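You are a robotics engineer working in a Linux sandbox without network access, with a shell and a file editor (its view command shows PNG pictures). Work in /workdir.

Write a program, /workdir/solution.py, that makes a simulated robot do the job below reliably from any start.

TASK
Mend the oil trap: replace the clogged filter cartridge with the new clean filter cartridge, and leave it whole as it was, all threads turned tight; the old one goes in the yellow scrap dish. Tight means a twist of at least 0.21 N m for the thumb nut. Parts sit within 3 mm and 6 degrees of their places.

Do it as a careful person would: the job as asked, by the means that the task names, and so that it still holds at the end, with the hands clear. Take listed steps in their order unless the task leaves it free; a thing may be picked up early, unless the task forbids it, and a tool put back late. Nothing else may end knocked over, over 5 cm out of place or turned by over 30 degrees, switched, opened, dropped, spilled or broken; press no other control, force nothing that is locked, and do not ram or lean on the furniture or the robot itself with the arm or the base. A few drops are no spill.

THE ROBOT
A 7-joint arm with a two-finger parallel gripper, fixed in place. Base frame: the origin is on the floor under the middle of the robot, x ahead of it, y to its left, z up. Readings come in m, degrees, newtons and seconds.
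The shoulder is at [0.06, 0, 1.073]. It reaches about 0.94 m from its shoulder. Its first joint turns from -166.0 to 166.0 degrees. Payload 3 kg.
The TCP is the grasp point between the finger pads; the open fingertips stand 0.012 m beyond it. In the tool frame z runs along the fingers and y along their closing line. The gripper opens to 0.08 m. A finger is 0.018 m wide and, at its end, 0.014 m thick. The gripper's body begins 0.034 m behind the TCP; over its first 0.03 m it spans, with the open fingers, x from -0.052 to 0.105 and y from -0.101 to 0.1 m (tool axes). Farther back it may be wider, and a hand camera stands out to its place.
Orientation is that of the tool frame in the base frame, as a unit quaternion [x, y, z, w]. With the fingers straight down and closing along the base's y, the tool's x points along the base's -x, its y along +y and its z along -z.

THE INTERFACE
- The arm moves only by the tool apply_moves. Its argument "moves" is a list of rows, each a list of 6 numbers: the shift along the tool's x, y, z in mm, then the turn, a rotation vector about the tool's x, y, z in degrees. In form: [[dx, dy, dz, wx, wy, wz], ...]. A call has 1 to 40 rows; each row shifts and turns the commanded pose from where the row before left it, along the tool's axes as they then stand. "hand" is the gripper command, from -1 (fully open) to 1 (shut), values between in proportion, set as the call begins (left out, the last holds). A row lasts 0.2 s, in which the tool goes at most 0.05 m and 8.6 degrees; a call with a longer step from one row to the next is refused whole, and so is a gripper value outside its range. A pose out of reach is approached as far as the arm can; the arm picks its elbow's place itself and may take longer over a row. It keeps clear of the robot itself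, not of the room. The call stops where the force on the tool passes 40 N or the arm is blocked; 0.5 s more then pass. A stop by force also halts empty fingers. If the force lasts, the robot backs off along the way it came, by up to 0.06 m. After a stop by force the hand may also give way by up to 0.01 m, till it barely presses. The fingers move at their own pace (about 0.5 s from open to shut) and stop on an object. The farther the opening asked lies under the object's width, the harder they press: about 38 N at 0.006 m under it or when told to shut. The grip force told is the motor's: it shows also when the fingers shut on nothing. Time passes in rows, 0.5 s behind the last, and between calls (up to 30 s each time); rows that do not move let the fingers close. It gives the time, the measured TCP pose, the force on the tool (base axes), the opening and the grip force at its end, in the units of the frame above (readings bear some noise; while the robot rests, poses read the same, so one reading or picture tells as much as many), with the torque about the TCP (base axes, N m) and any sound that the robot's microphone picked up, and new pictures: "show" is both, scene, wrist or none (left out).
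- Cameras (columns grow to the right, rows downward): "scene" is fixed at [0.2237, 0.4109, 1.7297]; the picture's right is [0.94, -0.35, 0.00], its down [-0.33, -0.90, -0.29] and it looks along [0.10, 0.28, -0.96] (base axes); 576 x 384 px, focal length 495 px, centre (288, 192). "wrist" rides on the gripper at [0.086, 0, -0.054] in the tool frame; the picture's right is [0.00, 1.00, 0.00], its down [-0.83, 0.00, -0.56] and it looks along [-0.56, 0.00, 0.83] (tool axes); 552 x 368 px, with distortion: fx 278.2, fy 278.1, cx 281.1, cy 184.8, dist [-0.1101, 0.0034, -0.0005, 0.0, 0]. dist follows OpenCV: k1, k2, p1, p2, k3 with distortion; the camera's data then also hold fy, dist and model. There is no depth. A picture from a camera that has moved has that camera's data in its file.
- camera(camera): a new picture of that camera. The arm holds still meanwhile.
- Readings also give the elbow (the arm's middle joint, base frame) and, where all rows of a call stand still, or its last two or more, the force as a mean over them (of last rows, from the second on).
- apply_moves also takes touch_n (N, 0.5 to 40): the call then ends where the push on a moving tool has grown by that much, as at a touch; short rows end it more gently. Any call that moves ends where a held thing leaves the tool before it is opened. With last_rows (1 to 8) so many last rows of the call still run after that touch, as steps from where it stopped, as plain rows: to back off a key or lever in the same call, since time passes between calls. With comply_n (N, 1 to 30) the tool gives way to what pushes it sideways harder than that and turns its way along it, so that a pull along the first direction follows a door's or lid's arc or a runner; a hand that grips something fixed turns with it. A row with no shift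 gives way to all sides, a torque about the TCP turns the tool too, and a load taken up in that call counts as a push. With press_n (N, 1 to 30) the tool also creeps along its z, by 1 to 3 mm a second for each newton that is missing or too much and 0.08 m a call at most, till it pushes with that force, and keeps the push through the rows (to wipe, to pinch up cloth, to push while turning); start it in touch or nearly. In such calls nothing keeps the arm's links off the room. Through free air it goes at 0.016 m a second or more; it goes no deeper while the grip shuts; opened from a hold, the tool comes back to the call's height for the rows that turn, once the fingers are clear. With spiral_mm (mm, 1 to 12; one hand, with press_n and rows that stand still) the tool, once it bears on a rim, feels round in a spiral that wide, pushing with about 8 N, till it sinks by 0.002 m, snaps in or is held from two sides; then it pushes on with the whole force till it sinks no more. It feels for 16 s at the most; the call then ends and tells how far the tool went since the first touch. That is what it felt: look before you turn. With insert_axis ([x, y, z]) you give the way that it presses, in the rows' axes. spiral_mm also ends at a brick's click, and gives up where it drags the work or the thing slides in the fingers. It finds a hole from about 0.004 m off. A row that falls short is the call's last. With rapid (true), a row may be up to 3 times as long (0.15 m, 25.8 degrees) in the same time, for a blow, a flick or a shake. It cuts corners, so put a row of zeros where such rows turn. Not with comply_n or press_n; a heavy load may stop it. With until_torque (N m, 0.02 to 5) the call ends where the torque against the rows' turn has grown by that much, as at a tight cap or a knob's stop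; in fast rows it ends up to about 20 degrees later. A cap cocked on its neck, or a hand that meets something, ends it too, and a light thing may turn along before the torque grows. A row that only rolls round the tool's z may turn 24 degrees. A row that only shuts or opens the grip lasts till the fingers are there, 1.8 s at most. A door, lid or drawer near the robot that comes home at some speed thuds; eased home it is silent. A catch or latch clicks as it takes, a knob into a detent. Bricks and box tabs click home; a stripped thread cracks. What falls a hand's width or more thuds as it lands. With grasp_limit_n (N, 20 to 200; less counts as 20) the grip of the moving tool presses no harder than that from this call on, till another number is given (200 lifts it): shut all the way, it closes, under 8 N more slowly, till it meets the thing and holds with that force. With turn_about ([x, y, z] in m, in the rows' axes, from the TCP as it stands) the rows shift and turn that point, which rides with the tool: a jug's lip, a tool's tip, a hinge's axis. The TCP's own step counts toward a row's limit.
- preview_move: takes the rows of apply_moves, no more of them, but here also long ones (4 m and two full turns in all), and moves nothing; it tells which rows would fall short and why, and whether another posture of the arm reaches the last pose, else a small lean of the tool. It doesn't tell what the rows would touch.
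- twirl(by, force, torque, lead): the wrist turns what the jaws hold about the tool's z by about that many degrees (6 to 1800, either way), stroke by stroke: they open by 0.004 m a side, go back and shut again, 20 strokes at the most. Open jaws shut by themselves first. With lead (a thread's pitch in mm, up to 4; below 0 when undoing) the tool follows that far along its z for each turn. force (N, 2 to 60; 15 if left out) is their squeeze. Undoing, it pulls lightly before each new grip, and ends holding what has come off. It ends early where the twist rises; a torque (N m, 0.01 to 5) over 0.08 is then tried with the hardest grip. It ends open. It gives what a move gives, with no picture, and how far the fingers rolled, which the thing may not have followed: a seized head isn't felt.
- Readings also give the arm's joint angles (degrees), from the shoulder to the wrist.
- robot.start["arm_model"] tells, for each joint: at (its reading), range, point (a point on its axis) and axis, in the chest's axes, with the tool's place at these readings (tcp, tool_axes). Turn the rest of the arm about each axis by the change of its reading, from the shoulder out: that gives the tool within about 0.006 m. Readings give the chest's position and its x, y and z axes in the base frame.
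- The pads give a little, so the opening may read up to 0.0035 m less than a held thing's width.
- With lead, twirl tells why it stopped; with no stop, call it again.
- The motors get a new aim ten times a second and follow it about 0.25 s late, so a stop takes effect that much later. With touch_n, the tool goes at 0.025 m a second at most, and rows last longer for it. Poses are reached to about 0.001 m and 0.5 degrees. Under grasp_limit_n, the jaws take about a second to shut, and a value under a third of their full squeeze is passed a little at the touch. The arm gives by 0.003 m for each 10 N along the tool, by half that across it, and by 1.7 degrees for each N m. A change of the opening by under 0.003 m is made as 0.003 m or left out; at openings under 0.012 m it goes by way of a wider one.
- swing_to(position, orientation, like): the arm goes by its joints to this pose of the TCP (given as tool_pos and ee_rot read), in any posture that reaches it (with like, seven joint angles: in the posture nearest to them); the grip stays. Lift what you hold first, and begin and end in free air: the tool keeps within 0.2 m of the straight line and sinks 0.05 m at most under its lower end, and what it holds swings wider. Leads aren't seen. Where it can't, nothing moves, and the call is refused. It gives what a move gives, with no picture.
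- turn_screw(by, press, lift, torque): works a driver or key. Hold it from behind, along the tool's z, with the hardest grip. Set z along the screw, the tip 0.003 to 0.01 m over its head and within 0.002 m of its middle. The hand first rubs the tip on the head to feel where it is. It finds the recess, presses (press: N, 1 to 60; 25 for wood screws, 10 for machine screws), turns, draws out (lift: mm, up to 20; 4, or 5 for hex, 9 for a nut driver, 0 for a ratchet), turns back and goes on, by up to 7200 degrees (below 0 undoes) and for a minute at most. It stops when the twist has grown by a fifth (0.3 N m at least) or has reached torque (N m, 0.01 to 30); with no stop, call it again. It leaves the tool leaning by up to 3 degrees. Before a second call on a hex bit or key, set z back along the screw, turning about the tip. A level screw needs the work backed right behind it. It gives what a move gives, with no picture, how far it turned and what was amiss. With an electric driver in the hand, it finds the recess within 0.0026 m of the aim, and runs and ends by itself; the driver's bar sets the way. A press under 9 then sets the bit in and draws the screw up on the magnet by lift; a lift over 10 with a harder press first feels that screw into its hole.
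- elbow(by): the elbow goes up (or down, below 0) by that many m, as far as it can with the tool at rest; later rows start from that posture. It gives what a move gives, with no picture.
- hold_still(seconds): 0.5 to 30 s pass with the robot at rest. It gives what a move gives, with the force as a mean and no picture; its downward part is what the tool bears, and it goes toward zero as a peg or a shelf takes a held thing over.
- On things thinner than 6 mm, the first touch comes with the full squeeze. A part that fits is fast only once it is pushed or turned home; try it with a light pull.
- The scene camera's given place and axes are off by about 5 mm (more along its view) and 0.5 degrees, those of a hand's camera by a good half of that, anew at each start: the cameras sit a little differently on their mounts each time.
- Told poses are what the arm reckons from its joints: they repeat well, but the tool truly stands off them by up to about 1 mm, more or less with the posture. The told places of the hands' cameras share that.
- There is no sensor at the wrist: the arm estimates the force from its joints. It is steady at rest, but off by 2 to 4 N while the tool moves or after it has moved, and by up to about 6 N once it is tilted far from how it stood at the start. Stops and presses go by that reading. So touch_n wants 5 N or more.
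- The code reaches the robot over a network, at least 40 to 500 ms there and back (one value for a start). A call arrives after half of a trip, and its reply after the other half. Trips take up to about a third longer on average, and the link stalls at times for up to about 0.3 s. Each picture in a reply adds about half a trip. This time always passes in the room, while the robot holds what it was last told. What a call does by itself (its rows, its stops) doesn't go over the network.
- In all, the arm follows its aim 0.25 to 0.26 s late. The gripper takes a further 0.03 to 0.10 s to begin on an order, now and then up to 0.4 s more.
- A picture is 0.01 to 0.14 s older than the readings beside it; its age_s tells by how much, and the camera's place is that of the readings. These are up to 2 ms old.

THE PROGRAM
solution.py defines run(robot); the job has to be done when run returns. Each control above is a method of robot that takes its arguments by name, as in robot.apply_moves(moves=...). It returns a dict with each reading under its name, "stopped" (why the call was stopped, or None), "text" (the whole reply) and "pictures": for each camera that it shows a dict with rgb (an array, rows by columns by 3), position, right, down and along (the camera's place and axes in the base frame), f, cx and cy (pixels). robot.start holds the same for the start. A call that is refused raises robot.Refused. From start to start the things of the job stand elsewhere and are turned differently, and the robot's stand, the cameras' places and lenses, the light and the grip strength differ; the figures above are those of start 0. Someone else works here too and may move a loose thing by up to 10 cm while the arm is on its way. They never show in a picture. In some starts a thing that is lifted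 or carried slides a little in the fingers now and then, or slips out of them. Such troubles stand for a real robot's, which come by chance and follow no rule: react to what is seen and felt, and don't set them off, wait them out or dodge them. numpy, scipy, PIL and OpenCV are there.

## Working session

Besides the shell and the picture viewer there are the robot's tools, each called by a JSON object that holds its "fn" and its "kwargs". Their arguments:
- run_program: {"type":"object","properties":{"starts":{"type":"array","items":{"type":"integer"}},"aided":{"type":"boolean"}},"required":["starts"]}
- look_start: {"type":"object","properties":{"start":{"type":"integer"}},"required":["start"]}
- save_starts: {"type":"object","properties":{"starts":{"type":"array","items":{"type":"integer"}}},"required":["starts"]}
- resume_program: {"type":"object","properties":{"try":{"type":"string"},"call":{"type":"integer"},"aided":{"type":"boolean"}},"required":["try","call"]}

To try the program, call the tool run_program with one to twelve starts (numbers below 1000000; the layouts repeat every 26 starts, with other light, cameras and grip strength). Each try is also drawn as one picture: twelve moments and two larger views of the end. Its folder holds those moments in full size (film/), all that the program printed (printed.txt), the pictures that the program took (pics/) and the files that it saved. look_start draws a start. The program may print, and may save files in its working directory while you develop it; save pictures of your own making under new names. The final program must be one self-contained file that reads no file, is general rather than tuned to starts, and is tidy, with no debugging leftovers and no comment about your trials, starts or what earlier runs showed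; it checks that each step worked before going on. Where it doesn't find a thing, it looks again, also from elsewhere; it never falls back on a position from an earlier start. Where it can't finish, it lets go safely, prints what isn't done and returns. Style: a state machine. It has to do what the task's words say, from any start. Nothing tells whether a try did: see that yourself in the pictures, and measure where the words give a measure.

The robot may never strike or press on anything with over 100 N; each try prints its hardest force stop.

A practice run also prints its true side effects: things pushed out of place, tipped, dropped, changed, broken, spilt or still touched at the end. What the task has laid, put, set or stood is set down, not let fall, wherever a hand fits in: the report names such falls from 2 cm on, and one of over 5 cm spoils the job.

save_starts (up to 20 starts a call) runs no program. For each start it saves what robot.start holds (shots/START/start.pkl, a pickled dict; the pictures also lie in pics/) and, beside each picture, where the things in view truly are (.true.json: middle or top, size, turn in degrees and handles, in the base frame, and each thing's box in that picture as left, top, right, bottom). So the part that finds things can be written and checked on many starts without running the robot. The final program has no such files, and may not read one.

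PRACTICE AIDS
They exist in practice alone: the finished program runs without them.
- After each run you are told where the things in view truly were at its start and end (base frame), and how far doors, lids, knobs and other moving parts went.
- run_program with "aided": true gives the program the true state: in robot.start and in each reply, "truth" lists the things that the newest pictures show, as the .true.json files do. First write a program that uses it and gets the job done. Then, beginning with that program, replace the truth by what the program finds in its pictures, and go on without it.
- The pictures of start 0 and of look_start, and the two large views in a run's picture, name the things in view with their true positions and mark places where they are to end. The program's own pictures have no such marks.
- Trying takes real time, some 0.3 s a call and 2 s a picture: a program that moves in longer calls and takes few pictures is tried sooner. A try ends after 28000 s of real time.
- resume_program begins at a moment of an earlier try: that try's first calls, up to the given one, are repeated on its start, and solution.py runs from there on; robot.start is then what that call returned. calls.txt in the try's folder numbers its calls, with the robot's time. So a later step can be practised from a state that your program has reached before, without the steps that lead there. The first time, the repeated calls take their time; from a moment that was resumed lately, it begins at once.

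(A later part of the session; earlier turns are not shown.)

{"fn": "run_program", "kwargs": {"starts": [300,301,302,303,304,305,306,307,308,309,310,311], "aided": true}}

```text
start 300: the program ran to its end; ended at 778 s after 426 calls; force stops 0; side effects: none; picture: runs/048_start300/film.png
truly, at the start (base frame, m): oil trap base middle [0.289, 0.762, 0.787], turned 25.0 degrees; clean filter cartridge middle [0.465, 0.68, 0.753], turned 125.0 degrees; trap bowl middle [0.289, 0.762, 0.788], turned 25.0 degrees; clamp bar middle [0.289, 0.762, 0.827], turned 25.0 degrees; thumb nut middle [0.238, 0.738, 0.84], turned 25.0 degrees; thumb nut middle [0.34, 0.785, 0.84], turned 25.0 degrees; clogged filter cartridge middle [0.289, 0.762, 0.78], turned 25.0 degrees; yellow scrap dish top [0.07, 0.785, 0.732], turned 0.0 degrees
truly, at the end (base frame, m): oil trap base middle [0.29, 0.761, 0.787], turned 25.0 degrees; clean filter cartridge middle [0.29, 0.761, 0.78], turned -171.0 degrees; trap bowl middle [0.289, 0.762, 0.788], turned -56.0 degrees; clamp bar middle [0.29, 0.762, 0.827], turned 25.0 degrees; thumb nut middle [0.239, 0.738, 0.84], turned -126.0 degrees; thumb nut middle [0.341, 0.785, 0.84], turned 180.0 degrees; clogged filter cartridge middle [0.07, 0.786, 0.757], turned 16.0 degrees; yellow scrap dish top [0.07, 0.785, 0.732], turned 0.0 degrees; parts board middle [0.26, 0.705, 0.727], turned 0.0 degrees; scrap dish middle [0.07, 0.785, 0.74], turned 0.0 degrees; oil trap leaflet middle [0.261, 1.017, 0.853], turned 4.0 degrees; yellow toner plug middle [0.584, 0.742, 0.726], turned -180.0 degrees
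Trying to fit the clean cartridge: the arm did not get where it was sent (stopped in row 12: the held thing left the tool; the commanded pose is now the measured one).
Trying to fit the clamp bar: the arm did not get where it was sent (stopped in row 4: the held thing left the tool; the commanded pose is now the measured one).
The oil trap is mended, and the clogged cartridge is in the scrap dish.
calls 426 sim 778s real 1239s cpu 52s

start 301: the program ran to its end; ended at 392 s after 120 calls; force stops 0; side effects: none; picture: runs/048_start301/film.png
truly, at the start (base frame, m): oil trap base middle [0.358, 0.683, 0.787], turned -15.0 degrees; clean filter cartridge middle [0.287, 0.541, 0.753], turned -119.0 degrees; trap bowl middle [0.358, 0.683, 0.788], turned -15.0 degrees; clamp bar middle [0.358, 0.683, 0.827], turned -15.0 degrees; thumb nut middle [0.304, 0.697, 0.84], turned -15.0 degrees; thumb nut middle [0.412, 0.669, 0.84], turned -15.0 degrees; clogged filter cartridge middle [0.358, 0.683, 0.78], turned -15.0 degrees; yellow scrap dish top [0.158, 0.684, 0.732], turned 171.0 degrees; parts board middle [0.262, 0.612, 0.727], turned -2.0 degrees
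truly, at the end (base frame, m): oil trap base middle [0.36, 0.682, 0.787], turned -15.0 degrees; clean filter cartridge middle [0.287, 0.541, 0.753], turned -119.0 degrees; trap bowl middle [0.36, 0.682, 0.788], turned -15.0 degrees; clamp bar middle [0.36, 0.682, 0.827], turned -15.0 degrees; thumb nut middle [0.471, 0.483, 0.735], turned -168.0 degrees; thumb nut middle [0.042, 0.503, 0.735], turned -110.0 degrees; clogged filter cartridge middle [0.36, 0.682, 0.78], turned -15.0 degrees; yellow scrap dish top [0.158, 0.684, 0.732], turned 171.0 degrees; scrap dish middle [0.158, 0.684, 0.74], turned 171.0 degrees; parts board middle [0.262, 0.613, 0.727], turned -2.0 degrees; purple face towel middle [-0.176, 0.7, 0.743], its own corners [[-0.254, 0.628, 0.728], [-0.097, 0.622, 0.739], [-0.105, 0.764, 0.753], [-0.232, 0.716, 0.763]], 29% lying open; white towel dish middle [-0.175, 0.7, 0.74], turned 0.0 degrees
Trying to take off the thumb nuts: the second thumb nut cannot be brought to its place as it is held.
Trying to take off the thumb nuts: the second thumb nut cannot be brought to its place as it is held.
Trying to take off the thumb nuts: the second thumb nut cannot be brought to its place as it is held.
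Trying to take off the thumb nuts: the second thumb nut cannot be brought to its place as it is held.
Trying to take off the thumb nuts: the second thumb nut cannot be brought to its place as it is held.
Not done: take off the thumb nuts; take off the clamp bar; take off the bowl; put the clogged cartridge in the scrap dish; fit the clean cartridge; fit the bowl; fit the clamp bar; screw on the thumb nuts; tighten the thumb nuts; put the trap back; check the work.
calls 120 sim 392s real 902s cpu 229s

start 302: the program ran to its end; ended at 922 s after 469 calls; force stops 0; side effects: none; picture: runs/048_start302/film.png
truly, at the start (base frame, m): oil trap base middle [0.271, 0.58, 0.787], turned 6.0 degrees; clean filter cartridge middle [0.487, 0.657, 0.753], turned -83.0 degrees; trap bowl middle [0.271, 0.58, 0.788], turned 6.0 degrees; clamp bar middle [0.271, 0.58, 0.827], turned 6.0 degrees; thumb nut middle [0.216, 0.574, 0.84], turned 6.0 degrees; thumb nut middle [0.327, 0.586, 0.84], turned 6.0 degrees; clogged filter cartridge middle [0.271, 0.58, 0.78], turned 6.0 degrees; yellow scrap dish top [0.129, 0.736, 0.732], turned -1.0 degrees; scrap dish middle [0.129, 0.736, 0.74], turned -1.0 degrees
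truly, at the end (base frame, m): oil trap base middle [0.271, 0.58, 0.787], turned 6.0 degrees; clean filter cartridge middle [0.271, 0.58, 0.78], turned -40.0 degrees; trap bowl middle [0.271, 0.58, 0.788], turned 36.0 degrees; clamp bar middle [0.271, 0.58, 0.827], turned 6.0 degrees; thumb nut middle [0.215, 0.574, 0.84], turned 156.0 degrees; thumb nut middle [0.327, 0.586, 0.841], turned 30.0 degrees; clogged filter cartridge middle [0.13, 0.74, 0.757], turned 1.0 degrees; yellow scrap dish top [0.13, 0.74, 0.732], turned 0.0 degrees; parts board middle [0.318, 0.652, 0.727], turned -1.0 degrees; scrap dish middle [0.13, 0.74, 0.74], turned 0.0 degrees
Trying to fit the clamp bar: something is in the way of the hand.
Trying to fit the clamp bar: the hand cannot get at the clamp bar.
Trying to tighten the thumb nuts: the first thumb nut does not show on its stud.
The oil trap is mended, and the clogged cartridge is in the scrap dish.
calls 469 sim 922s real 1564s cpu 58s

start 303: the program ran to its end; ended at 1599 s after 604 calls; force stops 0; side effects: none; picture: runs/048_start303/film.png
truly, at the start (base frame, m): oil trap base middle [0.339, 0.714, 0.787], turned 27.0 degrees; clean filter cartridge middle [0.589, 0.585, 0.753], turned 166.0 degrees; trap bowl middle [0.339, 0.714, 0.788], turned 27.0 degrees; clamp bar middle [0.339, 0.714, 0.827], turned 27.0 degrees; thumb nut middle [0.289, 0.688, 0.84], turned 27.0 degrees; thumb nut middle [0.389, 0.739, 0.84], turned 27.0 degrees; clogged filter cartridge middle [0.339, 0.714, 0.78], turned 27.0 degrees; yellow scrap dish top [0.145, 0.722, 0.732], turned 4.0 degrees
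truly, at the end (base frame, m): oil trap base middle [0.33, 0.702, 0.787], turned 3.0 degrees; clean filter cartridge middle [0.329, 0.702, 0.78], turned -142.0 degrees; trap bowl middle [0.329, 0.702, 0.788], turned 33.0 degrees; clamp bar middle [0.33, 0.703, 0.827], turned 3.0 degrees; thumb nut middle [0.454, 0.547, 0.735], turned -135.0 degrees; thumb nut middle [0.395, 0.632, 0.735], turned -18.0 degrees; clogged filter cartridge middle [0.146, 0.721, 0.757], turned 17.0 degrees; yellow scrap dish top [0.145, 0.722, 0.732], turned 4.0 degrees; parts board middle [0.34, 0.656, 0.727], turned 4.0 degrees; oil trap leaflet middle [0.349, 0.977, 0.853], turned 3.0 degrees; yellow toner plug middle [0.684, 0.692, 0.726], turned -180.0 degrees; scrap dish middle [0.145, 0.722, 0.74], turned 4.0 degrees; yellow toner plug middle [0.706, 0.752, 0.726], turned 180.0 degrees; purple toner plug middle [0.727, 0.692, 0.726], turned -180.0 degrees; purple toner plug middle [0.748, 0.752, 0.726], turned 180.0 degrees; yellow toner lead middle [0.694, 0.893, 0.722]
Trying to screw on the thumb nuts: the second thumb nut does not stay where it is seen.
Trying to screw on the thumb nuts: the second thumb nut does not stay where it is seen.
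Trying to screw on the thumb nuts: the second thumb nut does not stay where it is seen.
Trying to screw on the thumb nuts: the second thumb nut does not stay where it is seen.
Trying to screw on the thumb nuts: the second thumb nut does not stay where it is seen.
Not done: screw on the thumb nuts; tighten the thumb nuts; put the trap back; check the work.
calls 604 sim 1598s real 1980s cpu 424s

start 304: the program ran to its end; ended at 778 s after 404 calls; force stops 0; side effects: none; picture: runs/048_start304/film.png
truly, at the start (base frame, m): oil trap base middle [0.241, 0.7, 0.787], turned -29.0 degrees; clean filter cartridge middle [0.485, 0.679, 0.753], turned -95.0 degrees; trap bowl middle [0.241, 0.7, 0.788], turned -29.0 degrees; clamp bar middle [0.241, 0.7, 0.827], turned -29.0 degrees; thumb nut middle [0.192, 0.728, 0.84], turned -29.0 degrees; thumb nut middle [0.29, 0.673, 0.84], turned -29.0 degrees; clogged filter cartridge middle [0.241, 0.7, 0.78], turned -29.0 degrees; yellow scrap dish top [0.069, 0.846, 0.732], turned -2.0 degrees; parts board middle [0.256, 0.759, 0.727], turned -2.0 degrees
truly, at the end (base frame, m): oil trap base middle [0.241, 0.7, 0.787], turned -30.0 degrees; clean filter cartridge middle [0.241, 0.7, 0.78], turned -122.0 degrees; trap bowl middle [0.241, 0.7, 0.788], turned -70.0 degrees; clamp bar middle [0.24, 0.7, 0.827], turned -30.0 degrees; thumb nut middle [0.193, 0.728, 0.84], turned 173.0 degrees; thumb nut middle [0.29, 0.672, 0.84], turned 68.0 degrees; clogged filter cartridge middle [0.071, 0.817, 0.757], turned -16.0 degrees; yellow scrap dish top [0.069, 0.847, 0.732], turned -2.0 degrees; parts board middle [0.256, 0.76, 0.727], turned -2.0 degrees; scrap dish middle [0.069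, 0.847, 0.74], turned -2.0 degrees
Trying to fit the clean cartridge: the fingers have missed the clean cartridge.
The oil trap is mended, and the clogged cartridge is in the scrap dish.
calls 404 sim 777s real 1242s cpu 55s

start 305: the program ran to its end; ended at 829 s after 401 calls; force stops 0; side effects: none; picture: runs/048_start305/film.png
truly, at the start (base frame, m): oil trap base middle [0.354, 0.68, 0.787], turned 37.0 degrees; clean filter cartridge middle [0.538, 0.716, 0.753], turned -4.0 degrees; trap bowl middle [0.354, 0.68, 0.788], turned 37.0 degrees; clamp bar middle [0.354, 0.68, 0.827], turned 37.0 degrees; thumb nut middle [0.309, 0.646, 0.84], turned 37.0 degrees; thumb nut middle [0.398, 0.713, 0.84], turned 37.0 degrees; clogged filter cartridge middle [0.354, 0.68, 0.78], turned 37.0 degrees; yellow scrap dish top [0.163, 0.798, 0.732], turned -4.0 degrees
truly, at the end (base frame, m): oil trap base middle [0.358, 0.679, 0.787], turned 40.0 degrees; clean filter cartridge middle [0.358, 0.679, 0.78], turned 9.0 degrees; trap bowl middle [0.358, 0.68, 0.788], turned 112.0 degrees; clamp bar middle [0.358, 0.679, 0.827], turned 41.0 degrees; thumb nut middle [0.315, 0.642, 0.84], turned -113.0 degrees; thumb nut middle [0.4, 0.715, 0.84], turned -86.0 degrees; clogged filter cartridge middle [0.164, 0.78, 0.757], turned 55.0 degrees; yellow scrap dish top [0.163, 0.799, 0.732], turned -4.0 degrees; parts board middle [0.347, 0.705, 0.727], turned -4.0 degrees; scrap dish middle [0.163, 0.799, 0.74], turned -4.0 degrees; oil trap leaflet middle [0.317, 1.002, 0.853], turned 4.0 degrees
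Trying to fit the bowl: something is in the way of the hand.
The oil trap is mended, and the clogged cartridge is in the scrap dish.
calls 401 sim 828s real 1282s cpu 52s

start 306: the program ran to its end; ended at 656 s after 328 calls; force stops 0; side effects: none; picture: runs/048_start306/film.png
truly, at the start (base frame, m): oil trap base middle [0.457, 0.666, 0.787], turned 14.0 degrees; clean filter cartridge middle [0.555, 0.537, 0.753], turned 138.0 degrees; trap bowl middle [0.457, 0.666, 0.788], turned 14.0 degrees; clamp bar middle [0.457, 0.666, 0.827], turned 14.0 degrees; thumb nut middle [0.403, 0.652, 0.84], turned 14.0 degrees; thumb nut middle [0.511, 0.679, 0.84], turned 14.0 degrees; clogged filter cartridge middle [0.457, 0.666, 0.78], turned 14.0 degrees; yellow scrap dish top [0.229, 0.599, 0.732], turned -146.0 degrees; scrap dish middle [0.229, 0.599, 0.74], turned -146.0 degrees; purple face towel middle [-0.126, 0.7, 0.743], its own corners [[-0.204, 0.628, 0.728], [-0.047, 0.622, 0.739], [-0.055, 0.764, 0.753], [-0.182, 0.716, 0.763]], 29% lying open; white towel dish middle [-0.125, 0.7, 0.74], turned 0.0 degrees; parts board middle [0.31, 0.605, 0.727], turned 0.0 degrees
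truly, at the end (base frame, m): oil trap base middle [0.44, 0.635, 0.79], turned 14.0 degrees; clean filter cartridge middle [0.44, 0.635, 0.784], turned -160.0 degrees; trap bowl middle [0.441, 0.634, 0.792], turned 34.0 degrees; thumb nut middle [0.171, 0.486, 0.747], turned -121.0 degrees; thumb nut middle [0.122, 0.556, 0.749], turned -73.0 degrees; clogged filter cartridge middle [0.23, 0.598, 0.767], turned 38.0 degrees; yellow scrap dish top [0.229, 0.599, 0.742], turned -146.0 degrees; scrap dish middle [0.23, 0.599, 0.75], turned -146.0 degrees; purple face towel middle [-0.126, 0.7, 0.743], its own corners [[-0.204, 0.628, 0.728], [-0.047, 0.622, 0.739], [-0.055, 0.764, 0.753], [-0.182, 0.716, 0.763]], 29% lying open; white towel dish middle [-0.125, 0.7, 0.74], turned 0.0 degrees; parts board middle [0.31, 0.605, 0.735], turned 0.0 degrees; oil trap leaflet middle [0.233, 0.936, 0.853], turned 17.0 degrees
Trying to fit the clamp bar: the clamp bar is not to be found.
Trying to fit the clamp bar: the clamp bar is not to be found.
Trying to fit the clamp bar: the clamp bar is not to be found.
Trying to fit the clamp bar: the clamp bar is not to be found.
Trying to fit the clamp bar: the clamp bar is not to be found.
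Not done: fit the clamp bar; screw on the thumb nuts; tighten the thumb nuts; put the trap back; check the work.
calls 328 sim 656s real 1024s cpu 111s

start 307: the program ran to its end; ended at 619 s after 333 calls; force stops 0; side effects: none; picture: runs/048_start307/film.png
truly, at the start (base frame, m): oil trap base middle [0.403, 0.566, 0.787], turned 14.0 degrees; clean filter cartridge middle [0.279, 0.454, 0.753], turned 54.0 degrees; trap bowl middle [0.403, 0.566, 0.788], turned 14.0 degrees; clamp bar middle [0.403, 0.566, 0.827], turned 14.0 degrees; thumb nut middle [0.349, 0.552, 0.84], turned 14.0 degrees; thumb nut middle [0.457, 0.579, 0.84], turned 14.0 degrees; clogged filter cartridge middle [0.403, 0.566, 0.78], turned 14.0 degrees; yellow scrap dish top [0.145, 0.456, 0.732], turned -16.0 degrees; scrap dish middle [0.145, 0.456, 0.74], turned -16.0 degrees; parts board middle [0.276, 0.502, 0.727], turned 4.0 degrees
truly, at the end (base frame, m): oil trap base middle [0.405, 0.566, 0.787], turned 14.0 degrees; clean filter cartridge middle [0.405, 0.565, 0.78], turned 0.0 degrees; trap bowl middle [0.405, 0.564, 0.788], turned -122.0 degrees; clamp bar middle [0.405, 0.565, 0.827], turned 14.0 degrees; thumb nut middle [0.001, 0.678, 0.727], turned 90.0 degrees; thumb nut middle [0.459, 0.579, 0.84], turned -91.0 degrees; clogged filter cartridge middle [0.146, 0.454, 0.757], turned 34.0 degrees; yellow scrap dish top [0.145, 0.456, 0.732], turned -16.0 degrees; scrap dish middle [0.145, 0.456, 0.74], turned -16.0 degrees; oil trap leaflet middle [0.15, 0.803, 0.853], turned 4.0 degrees; purple face towel middle [-0.176, 0.6, 0.743], its own corners [[-0.254, 0.528, 0.728], [-0.097, 0.522, 0.739], [-0.105, 0.664, 0.753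], [-0.232, 0.616, 0.763]], 29% lying open; parts board middle [0.276, 0.502, 0.727], turned 4.0 degrees; white towel dish middle [-0.175, 0.6, 0.74], turned 0.0 degrees
Trying to take off the thumb nuts: the arm did not get where it was sent (stopped in row 12: the held thing left the tool; the commanded pose is now the measured one).
Trying to take off the thumb nuts: the first thumb nut is not to be found.
Trying to fit the bowl: the bowl has not gone home, and is to be gripped afresh.
Trying to screw on the thumb nuts: the hand cannot get at the first thumb nut.
Trying to screw on the thumb nuts: the hand cannot get at the first thumb nut.
Trying to screw on the thumb nuts: the hand cannot get at the first thumb nut.
Trying to screw on the thumb nuts: the hand cannot get at the first thumb nut.
Trying to screw on the thumb nuts: the hand cannot get at the first thumb nut.
Not done: screw on the thumb nuts; tighten the thumb nuts; put the trap back; check the work.
calls 333 sim 619s real 996s cpu 61s

start 308: the program ran to its end; ended at 779 s after 410 calls; force stops 0; side effects: none; picture: runs/048_start308/film.png
truly, at the start (base frame, m): oil trap base middle [0.42, 0.642, 0.787], turned -5.0 degrees; clean filter cartridge middle [0.612, 0.68, 0.753], turned -132.0 degrees; trap bowl middle [0.42, 0.642, 0.788], turned -5.0 degrees; clamp bar middle [0.419, 0.642, 0.827], turned -5.0 degrees; thumb nut middle [0.364, 0.647, 0.84], turned -5.0 degrees; thumb nut middle [0.475, 0.636, 0.84], turned -5.0 degrees; clogged filter cartridge middle [0.42, 0.642, 0.78], turned -5.0 degrees; yellow scrap dish top [0.332, 0.759, 0.732], turned -90.0 degrees
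truly, at the end (base frame, m): oil trap base middle [0.419, 0.64, 0.787], turned -6.0 degrees; clean filter cartridge middle [0.419, 0.64, 0.78], turned -63.0 degrees; trap bowl middle [0.419, 0.641, 0.788], turned 24.0 degrees; clamp bar middle [0.418, 0.64, 0.827], turned -6.0 degrees; thumb nut middle [0.363, 0.647, 0.84], turned 97.0 degrees; thumb nut middle [0.474, 0.634, 0.84], turned 0.0 degrees; clogged filter cartridge middle [0.33, 0.76, 0.757], turned -66.0 degrees; yellow scrap dish top [0.332, 0.759, 0.732], turned -90.0 degrees; parts board middle [0.434, 0.671, 0.727], turned 0.0 degrees; scrap dish middle [0.332, 0.759, 0.74], turned -90.0 degrees
Trying to fit the clamp bar: the clamp bar cannot be brought to its place as it is held.
The oil trap is mended, and the clogged cartridge is in the scrap dish.
calls 410 sim 779s real 1254s cpu 54s

start 309: the program ran to its end; ended at 779 s after 366 calls; force stops 0; side effects: none; picture: runs/048_start309/film.png
truly, at the start (base frame, m): oil trap base middle [0.379, 0.703, 0.787], turned -3.0 degrees; clean filter cartridge middle [0.477, 0.56, 0.753], turned -130.0 degrees; trap bowl middle [0.379, 0.703, 0.788], turned -3.0 degrees; clamp bar middle [0.379, 0.703, 0.827], turned -3.0 degrees; thumb nut middle [0.323, 0.706, 0.84], turned -3.0 degrees; thumb nut middle [0.435, 0.7, 0.84], turned -3.0 degrees; clogged filter cartridge middle [0.379, 0.703, 0.78], turned -3.0 degrees; yellow scrap dish top [0.186, 0.7, 0.732], turned -1.0 degrees; purple face towel middle [-0.076, 0.7, 0.743], its own corners [[-0.154, 0.628, 0.728], [0.003, 0.622, 0.739], [-0.005, 0.764, 0.753], [-0.132, 0.716, 0.763]], 29% lying open; white towel dish middle [-0.075, 0.7, 0.74], turned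 0.0 degrees
truly, at the end (base frame, m): oil trap base middle [0.38, 0.704, 0.787], turned -5.0 degrees; clean filter cartridge middle [0.38, 0.704, 0.78], turned -89.0 degrees; trap bowl middle [0.38, 0.704, 0.788], turned 25.0 degrees; clamp bar middle [0.38, 0.704, 0.827], turned -5.0 degrees; thumb nut middle [0.324, 0.709, 0.84], turned -95.0 degrees; thumb nut middle [0.436, 0.699, 0.84], turned -126.0 degrees; clogged filter cartridge middle [0.186, 0.699, 0.757], turned 11.0 degrees; yellow scrap dish top [0.186, 0.701, 0.732], turned -1.0 degrees; parts board middle [0.375, 0.617, 0.727], turned -1.0 degrees; scrap dish middle [0.186, 0.701, 0.74], turned -1.0 degrees; oil trap leaflet middle [0.283, 0.924, 0.853], turned -7.0 degrees; yellow toner plug middle [0.684, 0.642, 0.726], turned -180.0 degrees
The oil trap is mended, and the clogged cartridge is in the scrap dish.
calls 366 sim 778s real 1294s cpu 48s

start 310: the program ran to its end; ended at 754 s after 377 calls; force stops 0; side effects: none; picture: runs/048_start310/film.png
truly, at the start (base frame, m): oil trap base middle [0.242, 0.685, 0.787], turned -19.0 degrees; clean filter cartridge middle [0.44, 0.648, 0.753], turned 71.0 degrees; trap bowl middle [0.242, 0.685, 0.788], turned -19.0 degrees; clamp bar middle [0.242, 0.685, 0.827], turned -19.0 degrees; thumb nut middle [0.19, 0.704, 0.84], turned -19.0 degrees; thumb nut middle [0.295, 0.666, 0.84], turned -19.0 degrees; clogged filter cartridge middle [0.242, 0.685, 0.78], turned -19.0 degrees; yellow scrap dish top [0.047, 0.793, 0.732], turned 0.0 degrees
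truly, at the end (base frame, m): oil trap base middle [0.243, 0.683, 0.787], turned -19.0 degrees; clean filter cartridge middle [0.243, 0.683, 0.78], turned 87.0 degrees; trap bowl middle [0.242, 0.683, 0.788], turned -10.0 degrees; clamp bar middle [0.242, 0.683, 0.827], turned -19.0 degrees; thumb nut middle [0.19, 0.702, 0.84], turned -178.0 degrees; thumb nut middle [0.295, 0.665, 0.84], turned 68.0 degrees; clogged filter cartridge middle [0.047, 0.791, 0.757], turned -3.0 degrees; yellow scrap dish top [0.047, 0.793, 0.732], turned 0.0 degrees; parts board middle [0.236, 0.712, 0.727], turned 0.0 degrees; yellow toner plug middle [0.584, 0.742, 0.726], turned -180.0 degrees; oil trap leaflet middle [0.254, 1.029, 0.853], turned 6.0 degrees; yellow toner plug middle [0.605, 0.802, 0.726], turned -180.0 degrees; scrap dish middle [0.047, 0.793, 0.74], turned 0.0 degrees; purple toner plug middle [0.627, 0.742, 0.726], turned -180.0 degrees; purple toner plug middle [0.648, 0.802, 0.726], turned -180.0 degrees; red toner plug middle [0.669, 0.742, 0.726], turned -180.0 degrees
The oil trap is mended, and the clogged cartridge is in the scrap dish.
calls 377 sim 753s real 1167s cpu 49s

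start 311: the program ran to its end; ended at 741 s after 390 calls; force stops 0; side effects: none; picture: runs/048_start311/film.png
truly, at the start (base frame, m): oil trap base middle [0.261, 0.606, 0.787], turned 34.0 degrees; clean filter cartridge middle [0.489, 0.581, 0.753], turned -1.0 degrees; trap bowl middle [0.261, 0.606, 0.788], turned 34.0 degrees; clamp bar middle [0.261, 0.606, 0.827], turned 34.0 degrees; thumb nut middle [0.215, 0.575, 0.84], turned 34.0 degrees; thumb nut middle [0.308, 0.637, 0.84], turned 34.0 degrees; clogged filter cartridge middle [0.261, 0.606, 0.78], turned 34.0 degrees; yellow scrap dish top [0.061, 0.729, 0.732], turned 1.0 degrees; scrap dish middle [0.061, 0.729, 0.74], turned 1.0 degrees; parts board middle [0.252, 0.651, 0.727], turned 1.0 degrees; purple face towel middle [-0.176, 0.75, 0.743], its own corners [[-0.254, 0.678, 0.728], [-0.097, 0.672, 0.739], [-0.105, 0.814, 0.753], [-0.232, 0.766, 0.763]], 29% lying open
truly, at the end (base frame, m): oil trap base middle [0.262, 0.605, 0.787], turned 32.0 degrees; clean filter cartridge middle [0.262, 0.605, 0.78], turned 75.0 degrees; trap bowl middle [0.263, 0.604, 0.788], turned 103.0 degrees; clamp bar middle [0.262, 0.605, 0.827], turned 32.0 degrees; thumb nut middle [0.215, 0.575, 0.841], turned -160.0 degrees; thumb nut middle [0.31, 0.635, 0.84], turned -166.0 degrees; clogged filter cartridge middle [0.06, 0.728, 0.757], turned 52.0 degrees; yellow scrap dish top [0.061, 0.729, 0.732], turned 1.0 degrees; parts board middle [0.252, 0.651, 0.727], turned 1.0 degrees; scrap dish middle [0.061, 0.729, 0.74], turned 1.0 degrees
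The oil trap is mended, and the clogged cartridge is in the scrap dish.
calls 390 sim 740s real 1217s cpu 48s
```

```bash
cd /workdir; cat dev/lg; cat dev/hooks.py; W=190 dev/lg 048_start301 60 125
```

```text
#!/bin/bash
# lg run from to [all]
awk -v a=$2 -v b=$3 -v all=$4 '{n=substr($1,2)+0} n>=a && n<=b && (all!="" || $3!=".")' /workdir/runs/$1/log.txt | sed -e 's/  */ /g' -e 's/tilt 0.0\/0 //' -e 's/ ([0-9.]*s)$//' -e "s/'grasp_limit_n'/gl/" -e 's/ \[\]$//' -e 's/thumb nut/nut/' | cut -c1-${W:-200}


# ---------------------------------------------------------------- DEV HOOKS
import pickle, time, os, traceback
np.set_printoptions(precision=1, suppress=True, linewidth=200)
TRUE = {'scrap dish': 'yellow scrap dish', 'oil trap': 'oil trap base', 'clean cartridge': 'clean filter cartridge',
        'clogged cartridge': 'clogged filter cartridge', 'bowl': 'trap bowl', 'clamp bar': 'clamp bar',
        'first thumb nut': 'thumb nut', 'second thumb nut': 'thumb nut'}
class Dev: n = 0; t = 0; truth = []; job = None; last = {}; pic = None
def log(*a):
    with open('log.txt', 'a') as f: print(f'[{Dev.n} {Dev.t:.0f}]', *a, file=f)
def resid(thing, pose=None):
    pose = thing.pose if pose is None else pose
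    ts = [t for t in Dev.truth if t['name'] == TRUE.get(thing.name)]
    if pose is None or not ts: return 'at %s' % (None if pose is None else pose[:3, 3] * 1e3)
    m = carry(pose, thing.shape.middle)
    if 'top' in ts[0]: m = pose[:3, 3] + UP * DISH_FLOOR
    t = min(ts, key=lambda t: length(m - t.get('centre', t.get('top'))))
    e = (m - t.get('centre', t.get('top'))) * 1e3
    s = f"err {e} tilt {lean(pose):.1f}/{t.get('tilt')}"
    if not thing.shape.round: s += f" dyaw {wrap(bearing(pose[:3, 0]) - t['yaw'], 180):.1f}"
    if thing.shape is NUT: s += f" yaw {t['yaw']}"
    if thing.holder is Dev.job.arm: s += f" tool-err {Dev.job.arm.pose[:3, :3].T @ e} local {thing.local[:3, 3] * 1e3}"
    return s
def snapshot(job):
    b = job.bench
    things = {t.name: dict({k: v for k, v in vars(t).items() if k in ('local', 'seat', 'fallen_at', 'outlined')},
                           holder=None if t.holder is None else getattr(t.holder, 'name', 'arm')) for t in b.things + [b.board]}
    plain = lambda o: {k: v for k, v in vars(o).items() if v is None or isinstance(v, (np.ndarray, float, int, set, str))}
    return dict(things=things, corr=dict(job.eyes.corrections), eyes=plain(job.eyes), arm=plain(job.arm), job=plain(job),
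                threads=plain(job.threads), state=job.state.name, step=job.step.name, truth=Dev.truth, n=Dev.n)
def restore(job, s, folder):
    b = job.bench; by = {t.name: t for t in b.things + [b.board]}; by['arm'] = job.arm; by[None] = None
    for name, d in s['things'].items(): vars(by[name]).update(dict(d, holder=by[d['holder']]))
    job.eyes.corrections = dict(s['corr'])
    for o, k in ((job.eyes, 'eyes'), (job.arm, 'arm'), (job, 'job'), (job.threads, 'threads')): vars(o).update(s[k])
    job.state, job.step = State[s['state']], State[s['step']]
    if os.path.exists(folder + '/mat.pkl'):
        for picture, pose in pickle.load(open(folder + '/mat.pkl', 'rb')):
            v = View(picture); v.pose = pose; v.picture = picture; b.mat_views.append(v)
def watch(o):
    "logs true things that are not where the program thinks"
    b, arm = Dev.job.bench, Dev.job.arm
    if Dev.job.eyes.depth_doubt or 'tool_pos' not in o: return
    tool = frame(o['tool_pos'], Rotation.from_quat(o['ee_rot']).as_matrix())
    for thing in b.things:
        ts = [t for t in Dev.truth if t['name'] == TRUE[thing.name]]
        if thing.pose is None or not ts: continue
        carried = thing.holder is arm or thing.holder is not None and thing.holder.holder is arm
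        if carried and thing.holder is not arm: continue
        pose = tool @ thing.local if carried else thing.pose
        m = carry(pose, thing.shape.middle) if thing is not b.dish else pose[:3, 3] + UP * DISH_FLOOR
        t = min(ts, key=lambda t: length(m - t.get('centre', t.get('top'))))
        e = (t.get('centre', t.get('top')) - m) * 1e3
        if thing.shape is NUT and len(ts) < 2 and length(e) > 30: continue
        now = np.r_[tool[:3, :3].T @ e if carried else e, t.get('tilt', 0) - lean(pose)]
        was = Dev.last.get(thing.name, np.zeros(4))
        if length(now - was) > (2.2 if carried else 4) and length(now) > 2.2: log('!! TRUE', thing.name, 'in hand' if carried else 'at rest', now, t.get('centre'), t.get('tilt'), t.get('yaw'))
        if length(now - was) > (2.2 if carried else 4): Dev.last[thing.name] = now
class Proxy:
    def __init__(s, robot): s.robot, s.start, s.Refused = robot, robot.start, robot.Refused
    def __getattr__(s, name):
        def call(**kw):
            Dev.n += 1
            try: o = getattr(s.robot, name)(**kw)
            except s.Refused as e: log('REFUSED', name, e); raise
            Dev.t = o.get('time_s', Dev.t); Dev.truth = o.get('truth', Dev.truth)
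            with open('raw.pk', 'ab') as f: pickle.dump((Dev.n, name, kw, {k: v for k, v in o.items() if k != 'pictures'}), f)
            watch(o)
            if name == 'camera': Dev.pic = o['pictures'][kw['camera']]
            else:
                std = ('time_s', 'tool_pos', 'ee_rot', 'wrist_force', 'moment', 'width', 'grip_force', 'joint angles', 'elbow', 'chest position', 'chest axes', "joints allow a turn about the tool's z of", 'mean force', 'truth', 'stops so far')
                rows = kw.pop('moves', [])
                log('  .', name[:5], len(rows), np.sum(rows, 0) if rows else '', {k: np.round(v, 2).tolist() for k, v in kw.items()}, '->', np.array(o.get('tool_pos', 0)) * 1e3, 'F', o.get('wrist_force'), 'w', o.get('width'),
                    [l[:150] for l in o['text'].split('\n') if l.split(':')[0] not in std])
            return o
        return call
def hook(cls, name, describe):
    inner = getattr(cls, name)
    def outer(self, *a, **k):
        t0 = time.process_time(); r = inner(self, *a, **k); d = describe(self, r, *a, **k)
        if d is not None: log(name, d, '(%.1fs)' % (time.process_time() - t0))
        return r
    setattr(cls, name, outer)
def saved(eyes, view, camera='wrist'):
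    view.picture = Dev.pic
    pickle.dump(dict(snapshot(Dev.job), camera=camera), open(f'v_{Dev.n:03d}.pkl', 'wb'))
def bested(eyes, r, view, thing, *a, **k): Dev.last.setdefault('best', []).append(round(float(r[0]), 2))
def supports(): return Dev.last.pop('best', [])
def install():
    hook(Eyes, 'view', saved); hook(Eyes, 'best', bested)
    hook(Eyes, 'spot', lambda s, r, view, thing, *a, **k: f'{thing.name} {r:.2f} {supports()} {resid(thing)}')
    hook(Eyes, 'see_held', lambda s, r, view, thing: f'{thing.name} {r} {supports()} {resid(thing)}')
    hook(Eyes, 'see_seated', lambda s, r, view, thing, *a: f'{thing.name} {r} {supports()} {resid(thing)}')
    hook(Eyes, 'calibrate', lambda s, r, looks: f'{r} {np.array(row_between(np.eye(4), s.corrections["wrist"])).round(2).tolist()} {resid(s.bench.trap)}')
    hook(Threads, 'gauge', lambda s, r, nut, *a: f'{nut.name} height {height_of(nut) * 1e3:.2f} {resid(nut)}')
    hook(Handling, 'clasp', lambda s, r, thing: f'{thing.name} w {s.arm.width} {resid(thing)}')
    hook(Handling, 'lower', lambda s, r, thing, *a: f'{thing.name} above {r * 1e3:.1f} {resid(thing)}')
    hook(Handling, 'let_go', lambda s, r, thing, *a: f'{thing.name} {resid(thing)}')
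    hook(Handling, 'seek', lambda s, r, thing, *a: f'{thing.name} {resid(thing)}')
def run(robot):
    install(); Dev.truth = robot.start.get('truth', []); t0 = time.time()
    job = Dev.job = Job(Proxy(robot)); mats = 0
    if RESUME and robot.start['time_s'] > 0:
        s = pickle.load(open(RESUME, 'rb')); restore(job, s, os.path.dirname(RESUME)); Dev.n = s['n']
    try:
        while job.state is not State.DONE and job.state.name != STOP:
            log('=====', job.state.name); pickle.dump(snapshot(job), open(f'st_{Dev.n:03d}_{job.state.name}.pkl', 'wb'))
            if len(job.bench.mat_views) != mats:
                mats = len(job.bench.mat_views); pickle.dump([(v.picture, v.pose) for v in job.bench.mat_views], open('mat.pkl', 'wb'))
            job.advance()
    except Exception:
        print(traceback.format_exc()[-900:]); log(traceback.format_exc())
    print(f'calls {Dev.n} sim {Dev.t:.0f}s real {time.time() - t0:.0f}s cpu {time.process_time():.0f}s')
_print = print
def print(*a, **k):
    if 'file' not in k: log('PRINT', *a)
    _print(*a, **k)
[60 127] lower first nut above -0.2 err [-0.1 -0.8 -0.7] tilt 0.2/0 yaw -168.0 tool-err [-0.6 0.6 0.7] local [-0.3 0.1 15.7]
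[63 130] spot first nut 1.12 [1.12] err [-0. -0.3 0.5] yaw -168.0
[63 130] let_go first nut err [-0. -0.3 0.5] yaw -168.0
[66 134] spot oil trap 0.87 [0.87] err [ 0.3 -0.3 -0.5] dyaw -0.9
[73 144] gauge second nut height 0.00 err [ 0.6 -0.5 0.7] yaw -14.0
[83 166] gauge second nut height 2.65 err [ 0.4 -0.6 0.4] yaw -19.0
[93 189] gauge second nut height 4.99 err [0.5 0.1 0.7] yaw -19.0
[106 215] gauge second nut height 7.41 err [ 0.5 -0.9 0.2] yaw -19.0
[110 225] see_held second nut True [0.51, 0.75] err [ 0.9 0.3 -11.3] tilt 36.1/1 yaw -109.0 tool-err [ 0.6 0.8 11.3] local [ 5.6 -0. 24.3]
[110 225] PRINT Trying to take off the nuts: the second thumb nut cannot be brought to its place as it is held.
[110 225] ===== RECOVER
[111 255] !! TRUE second nut in hand [ -0.4 -0. -10.6 -35.2] [0.041, 0.504, 0.889] 1 -110.0
[111 255] ===== UNDO_NUTS
[111 255] PRINT Trying to take off the nuts: the second thumb nut cannot be brought to its place as it is held.
[111 255] ===== RECOVER
[112 282] ===== UNDO_NUTS
[112 282] PRINT Trying to take off the nuts: the second thumb nut cannot be brought to its place as it is held.
[112 282] ===== RECOVER
[113 310] ===== UNDO_NUTS
[113 310] PRINT Trying to take off the nuts: the second thumb nut cannot be brought to its place as it is held.
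[113 310] ===== RECOVER
[114 338] ===== UNDO_NUTS
[114 338] PRINT Trying to take off the nuts: the second thumb nut cannot be brought to its place as it is held.
[114 338] ===== GIVE_UP
[117 378] !! TRUE second nut at rest [ -0.2 -0.6 10.3 -36.2] [0.042, 0.503, 0.735] 0 -110.0
[120 392] PRINT Not done: take off the nuts; take off the clamp bar; take off the bowl; put the clogged cartridge in the scrap dish; fit the clean cartridge; fit the bowl; fit the clamp bar;
[120 392] PRINT calls 120 sim 392s real 902s cpu 229s
```

```bash
cd /workdir && cat src/f_bench.py
```

```text
# ----------------------------------------------------------------- the bench

HAND_ROOM = 0.005  # the least room that a planned pose leaves round the hand
MAT_MARGIN = 0.075  # the mat under the board shows round it by this much at most
LYING = turn("y", 90)
STAND_UP_PITCH = -28.0
ROLLS = np.arange(ROLL_RANGE[0] + 5, ROLL_RANGE[1], 10)  # that are tried where the hand is free to turn


def thinned(places):
    """The first places, and ever fewer of the later ones."""
    return places[np.unique(np.geomspace(1, len(places) + 1, 150).astype(int))[:-1] - 1]


def nearest_first(places, here):
    turned = np.abs(wrap(bearing(places[:, :3, 0].T) - bearing(here[:3, 0])))
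    return places[np.argsort(length((places - here)[:, :3, 3]) + 0.0007 * turned)]


class Thing:
    """A thing of the job. It rests on the bench, sits on the trap or is in the hand."""

    def __init__(self, name, shape, width=0.0, grip_height=0.0, seat=None, squeeze=200):
        self.name, self.shape, self.width, self.grip_height = name, shape, width, grip_height
        self.seat, self.squeeze = None if seat is None else frame(seat), squeeze
        self.holder, self.local = None, None
        self.fallen_at = None  # where it has dropped out of the fingers
        self.outlined = not shape.glass  # whether its edges tell where the trap is while it sits there
        self.opening = min(FULL_OPENING, width + (0.019 if shape.glass else 0.014))

    @property
    def pose(self):
        """None as long as the thing has not been seen."""
        if self.holder is None:
            return self.local
        return None if self.holder.pose is None else self.holder.pose @ self.local

    @property
    def middle(self):
        return carry(self.pose, self.shape.middle)

    @property
    def lying(self):
        return lean(self.pose) > 45

    @property
    def fallen(self):
        return self.fallen_at is not None

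    def put(self, pose, holder=None):
        self.holder, self.local = holder, pose if holder is None else inverse(holder.pose) @ pose

    @contextmanager
    def supposed_at(self, place):
        actual = self.holder, self.local
        self.put(place)
        yield
        self.holder, self.local = actual

    def is_part_of(self, thing):
        return thing is self or thing is self.holder


class Bench:
    """What is known of the things, and the choice of grips and places that this allows."""

    def __init__(self):
        self.board = Thing("board", BOARD)
        self.dish = Thing("scrap dish", DISH)
        self.trap = Thing("oil trap", BASE, 0.026, BAR_SEAT + 0.0135)
        self.clean = Thing("clean cartridge", CLEAN, 0.038, 0.041, UP * RECESS_FLOOR, 25)
        self.clogged = Thing("clogged cartridge", CLOGGED, 0.038, 0.041, UP * RECESS_FLOOR, 25)
        self.bowl = Thing("bowl", BOWL, 0.058, 0.049, UP * RECESS_FLOOR, 25)
        self.bar = Thing("clamp bar", BAR, 0.026, 0.0135, UP * BAR_SEAT)
        self.nuts = [Thing(name, NUT, 0.028, 0.0145, (side * STUD_SPACING, 0, NUT_SEAT))
                     for name, side in (("first thumb nut", -1), ("second thumb nut", 1))]
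        for part in (self.clogged, self.bowl, self.bar, *self.nuts):
            part.holder, part.local = self.trap, part.seat
        self.things = [self.dish, self.trap, self.clean, self.clogged, self.bowl, self.bar, *self.nuts]
        self.mat_views = []
        self.blocked = []  # shapes and poses at which setting a thing down has failed

    def others(self, thing):
        """The shapes and poses of all known things but this one and its parts."""
        return [(other.shape, other.pose) for other in self.things
                if not other.is_part_of(thing) and other.pose is not None]

    def whole(self, thing):
        """A thing's shape with the parts that sit on it."""
        shape = thing.shape
        for part in self.things:
            if part.holder is thing:
                shape = shape.with_part(part.shape, part.local, part.outlined)
        return shape

    def obstacles(self, thing):
        """What a thing and the hand at it keep clear of, with the clogged cartridge's future place."""
        to_come = self.dish_places()[:1] if self.clogged.holder is self.trap and thing is not self.clogged else []
        return self.others(thing) + [(FIXTURES, self.board.pose)] + [(CLOGGED, place) for place in to_come]

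    def inside(self, thing, points):
        """How far inside a thing's footprint the points lie."""
        return -thing.shape.solids[0].beside(carry(inverse(thing.pose), points))

    def floor(self, points, thing=None):
        """The height of what a thing would stand on at these points."""
        height = BOARD_TOP - BOARD_THICKNESS * (self.inside(self.board, points) < -0.008)
        if thing not in (None, self.dish, self.trap):
            ledges = [(self.trap, BLOCK_TOP), (self.bar, BAR.height)] * thing.fallen
            for support, top in [(self.dish, DISH_FLOOR), *ledges]:
                if support.pose is not None and support is not thing:
                    height = np.where(self.inside(support, points) > 0, support.pose[2, 3] + top, height)
        return height

    def on_mat(self, points):
        """Whether a picture has shown the bare mat at these points."""
        return np.max([view.sample(view.project(points), view.painted(mint)) for view in self.mat_views], 0) > 0.5

    def room(self, thing, tool, opening=None):
        """The room round the open hand at a thing, counted up to 2 cm."""
        hand = hand_shape(opening or thing.opening)
        skin = carry(tool, hand.skin)
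        behind_tips = skin[hand.skin[:, 2] < -0.03]
        gaps = [gap(hand, tool, shape, pose) for shape, pose in [*self.obstacles(thing), (BOARD, self.board.pose)]
                if carry(pose, shape.skin)[:, 2].max() > skin[:, 2].min()
                and length((pose - tool)[:2, 3]) < shape.span + 0.16]
        return min(0.02, (behind_tips[:, 2] - self.floor(behind_tips)).min(), *gaps)

    def roomiest(self, thing, tools, roll=45, opening=None):
        """Those poses of the tool that are in reach and leave room, the best first."""
        rated = [(self.room(thing, tool, opening), tool) for tool in tools if in_reach(tool)]
        rated.sort(key=lambda pair: abs(roll_of(pair[1]) - roll) * 2e-5 - pair[0])
        return [tool for room, tool in rated if room >= HAND_ROOM]

    def grip(self, thing, heading, pitch):
        """The tool's pose for gripping a thing; a lying one is taken near its top end, by the upright hand with
        the fingertips higher than the board's peg."""
        axes = tool_axes(heading, pitch)
        if thing.lying:
            above_axis = 0.0025 if abs(pitch) > 5 else max(0.0025, 0.0235 - thing.shape.span)
            return frame(carry(thing.pose, (thing.shape.height - 0.017) * UP) - above_axis * axes[:, 2], axes)
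        height = max(thing.grip_height, 0.0135 + 0.009 * abs(np.sin(np.radians(pitch))))
        return frame(thing.pose[:3, 3] + height * UP, axes)

    def grip_like(self, thing, tool):
        """The grip nearest to this pose of the tool."""
        heading = heading_of(tool)
        if thing.lying or not thing.shape.round:
            heading += wrap(bearing(thing.pose[:3, 2 if thing.lying else 0]) - heading, 180)
        return self.grip(thing, heading, np.degrees(np.arcsin(tool[2, 0])))

    def grips(self, thing, steepest=40):
        """The grips that a thing allows where it is, the most upright first."""
        if thing.lying or not thing.shape.round:
            headings = bearing(thing.pose[:3, 2 if thing.lying else 0]) + np.array([0, 180])
        else:
            headings = azimuth(thing.middle) + ROLLS
        for pitch in range(0, min(steepest, 10 if thing is self.trap else 40) + 1, 10):
            tools = [self.grip(thing, heading, way) for heading in headings for way in {pitch, -pitch}]
            yield from (tool for tool in self.roomiest(thing, tools)
                        if gap(hand_shape(thing.opening), tool, thing.shape, thing.pose) > 0.003)

    def touches(self, thing):
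        """The poses at which one fingertip of the wide open hand lies on a thing, the most upright first."""
        offsets = [0] if thing.shape.round else [0, 0.03, -0.03, 0.055, -0.055]
        for pitch, offset in product((0, 20, -20, 40, -40, 55), offsets):
            top, headings = carry(thing.pose, (offset, 0, thing.shape.height)), azimuth(thing.middle) + ROLLS
            if thing.lying:
                top = thing.middle + thing.shape.span * UP
                headings = bearing(thing.pose[:3, 2]) + np.arange(0, 360, 180 if pitch else 10)
            tips = [(-0.009 * np.sign(pitch), side * (FULL_OPENING / 2 + 0.007), FINGERTIP) for side in (-1, 1)]
            tools = [frame(top, tool_axes(heading, pitch)) @ inverse(frame(tip))
                     for heading in headings for tip in tips]
            yield from self.roomiest(thing, tools, opening=FULL_OPENING)[:12]

    def standing_grips(self, thing):
        """The grip, if there is one, from which a quarter turn of the hand stands a lying thing up."""
        return self.roomiest(thing, [self.grip(thing, bearing(-thing.pose[:3, 2]), STAND_UP_PITCH)])

    def handy(self, thing):
        """Whether a thing stands where the upright hand can take it."""
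        return not thing.lying and next(self.grips(thing, 0), None) is not None

    def holds(self, thing, held, goal, roll=45):
        """The tool's poses that bring a thing, held so, to a goal; the best first."""
        spins = [0]
        if thing.shape.round and lean(goal) < 45:
            spins = roll - roll_of(goal @ inverse(held)) + np.arange(0, 360, 10)
        return self.roomiest(thing, [goal @ frame(axes=axes) @ inverse(held) for axes in yawed(spins)], roll)

    def hold_like(self, thing, goal, tool):
        """The hold nearest to this pose of the tool that brings a held thing to a goal."""
        if thing.shape.round and lean(goal) < 45:
            goal = goal @ upright(0, 0, 0, heading_of(tool) - heading_of(goal @ inverse(thing.local)))
        return goal @ inverse(thing.local)

    def places(self, thing, lying=False, taken=()):
        """Free, level places for a thing on the board or the mat, the roomiest first."""
        shape = thing.shape
        points = grid(self.board.pose[:3, 3], 0.36, 0.01)
        points[:, 2] = self.floor(points)
        points = points[(radius(points) > 0.4) & (radius(points) < 0.78)]
        turns = [0] if shape.round and not lying else range(0, 360, 15)
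        places = posed(points, yawed(turns, LYING if lying else np.eye(3)))
        if lying:
            places = frame(UP * shape.span) @ places @ frame(-shape.middle)
        outline = carry_all(places, shape.skin[::len(shape.skin) // 24])
        depth = self.inside(self.board, outline)
        surroundings = outline + 0.012 * (outline - outline.mean(1, keepdims=True)) / shape.span
        surroundings[..., 2] = BOARD_TOP - BOARD_THICKNESS
        on_mat = (depth.max(1) < -0.01) & (depth.min(1) > -MAT_MARGIN) & self.on_mat(surroundings).all(1)
        room = np.where(on_mat, 0.025, np.minimum(0.05, 3 * depth.min(1)))
        places, outline, room = places[room > 0.02], outline[room > 0.02], room[room > 0.02]
        for other, pose in [*self.obstacles(thing), *self.blocked, *taken]:
            points = carry(inverse(pose), outline)
            for solid in other.solids:
                room = np.minimum(room, (solid.distance if lean(pose) > 45 else solid.beside)(points).min(1))
        far = np.maximum(radius(places[:, :3, 3]) - 0.7, 0)
        order = np.argsort(0.01 * length((places - self.trap.pose)[:, :2, 3]) + 0.3 * far - room)
        return places[order[room[order] > 0.012]]

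    def parking(self, thing, lying=False):
        """Places for a held thing that leave room for the parts still to come off, and for the clean cartridge."""
        taken = []
        for part in (self.bar, self.bowl):
            if part.holder is self.trap:
                taken += [(part.shape, place) for place in self.places(part, taken=taken)[:1]]
        waiting = self.clean.holder is None and self.clean.pose is not None and self.handy(self.clean)
        for places in (self.places(thing, lying, taken), self.places(thing, lying)):
            for place in thinned(places):
                tools = self.holds(thing, thing.local, place, roll_of(thing.holder.pose))
                if tools and self.room(thing, tools[0]) > 2 * HAND_ROOM:
                    with thing.supposed_at(place):
                        usable = (not lying or self.standing_grips(thing)) and (not waiting or self.handy(self.clean))
                    if usable:
                        yield place

    def dish_places(self):
        """Places for a cartridge on the dish's floor, from its middle toward the robot."""
        inward = -turn("z", azimuth(self.dish.middle))[:, 0]
        feet = self.dish.pose[:3, 3] + DISH_FLOOR * UP + np.outer([0, 0.01, 0.02, 0.03], inward)
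        return [frame(foot) for foot in feet if self.inside(self.dish, foot) > 0.032]

    def stud_reach(self, pose):
        return radius(carry(pose, [nut.seat[:3, 3] for nut in self.nuts])).max()

    def way_is_free(self, thing, place, fixed=()):
        """Whether a thing can go straight to a place without coming closer to the other things or the fixed ones."""
        path = [blend(thing.pose, place, share) for share in np.linspace(0, 1, 7)]
        for other in [*self.others(thing), *fixed]:
            gaps = [gap(thing.shape, pose, *other) for pose in path]
            if gaps[-1] < 0.003 or min(gaps) < min(0.008, gaps[0], gaps[-1]) - 0.001:
                return False
        return True

    def can_slide(self, thing, place):
        """Whether a thing can slide straight to a place, staying on the board or on the mat."""
        depth, fixed = self.inside(self.board, carry(place, thing.shape.skin)).min(), [(FIXTURES, self.board.pose)]
        if underside(thing.shape, place) > BOARD_TOP - BOARD_THICKNESS / 2:
            return depth > 0 and self.way_is_free(thing, place, fixed)
        return depth > -MAT_MARGIN and self.way_is_free(thing, place, [*fixed, (BOARD, self.board.pose)])

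    def trap_place(self):
        """The nearest place for the trap at which both nuts are well in reach."""
        here, footprint = self.trap.pose, BASE.solids[0].rim(0, 0.02)[0]
        for place in nearest_first(posed(grid(here[:3, 3], 0.16, 0.01), yawed(range(-24, 25, 8), here[:3, :3])), here):
            if self.stud_reach(place) < 0.78 and self.inside(self.board, carry(place, footprint)).min() > 0.003 \
                    and all(gap(BASE, place, *obstacle) > 0.02 for obstacle in self.obstacles(self.trap)) \
                    and self.way_is_free(self.trap, place):
                return place
        raise Trouble("there is no free place for the trap within reach")

    def way_out(self, thing):
        """A touch on a thing's top, and the nearest place where it is easily gripped to which that can draw it.
        A lying thing is drawn lengthways, so that it does not roll."""
        here, touches = thing.pose, [*islice(self.touches(thing), 40)]
        points = grid(here[:3, 3], 0.15, 0.012)
        if thing.lying:
            points = carry(here, np.outer(np.arange(-0.15, 0.15, 0.008), UP))
        for place in nearest_first(posed(points, [here[:3, :3]]), here):
            if touches and self.can_slide(thing, place):
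                with thing.supposed_at(place):
                    room = max((self.room(thing, grip) for grip in self.grips(thing, 40 * thing.lying)), default=0)
                if room > (1.4 if thing.lying else 2) * HAND_ROOM:
                    shifts = [frame((place - here)[:3, 3] * share) for share in np.linspace(1, 0.1, 7)]
                    for touch in touches:
                        if all(self.roomiest(thing, [shift @ touch], opening=FULL_OPENING) for shift in shifts):
                            return touch, place
        raise Trouble(f"the hand cannot get at the {thing.name}")
```

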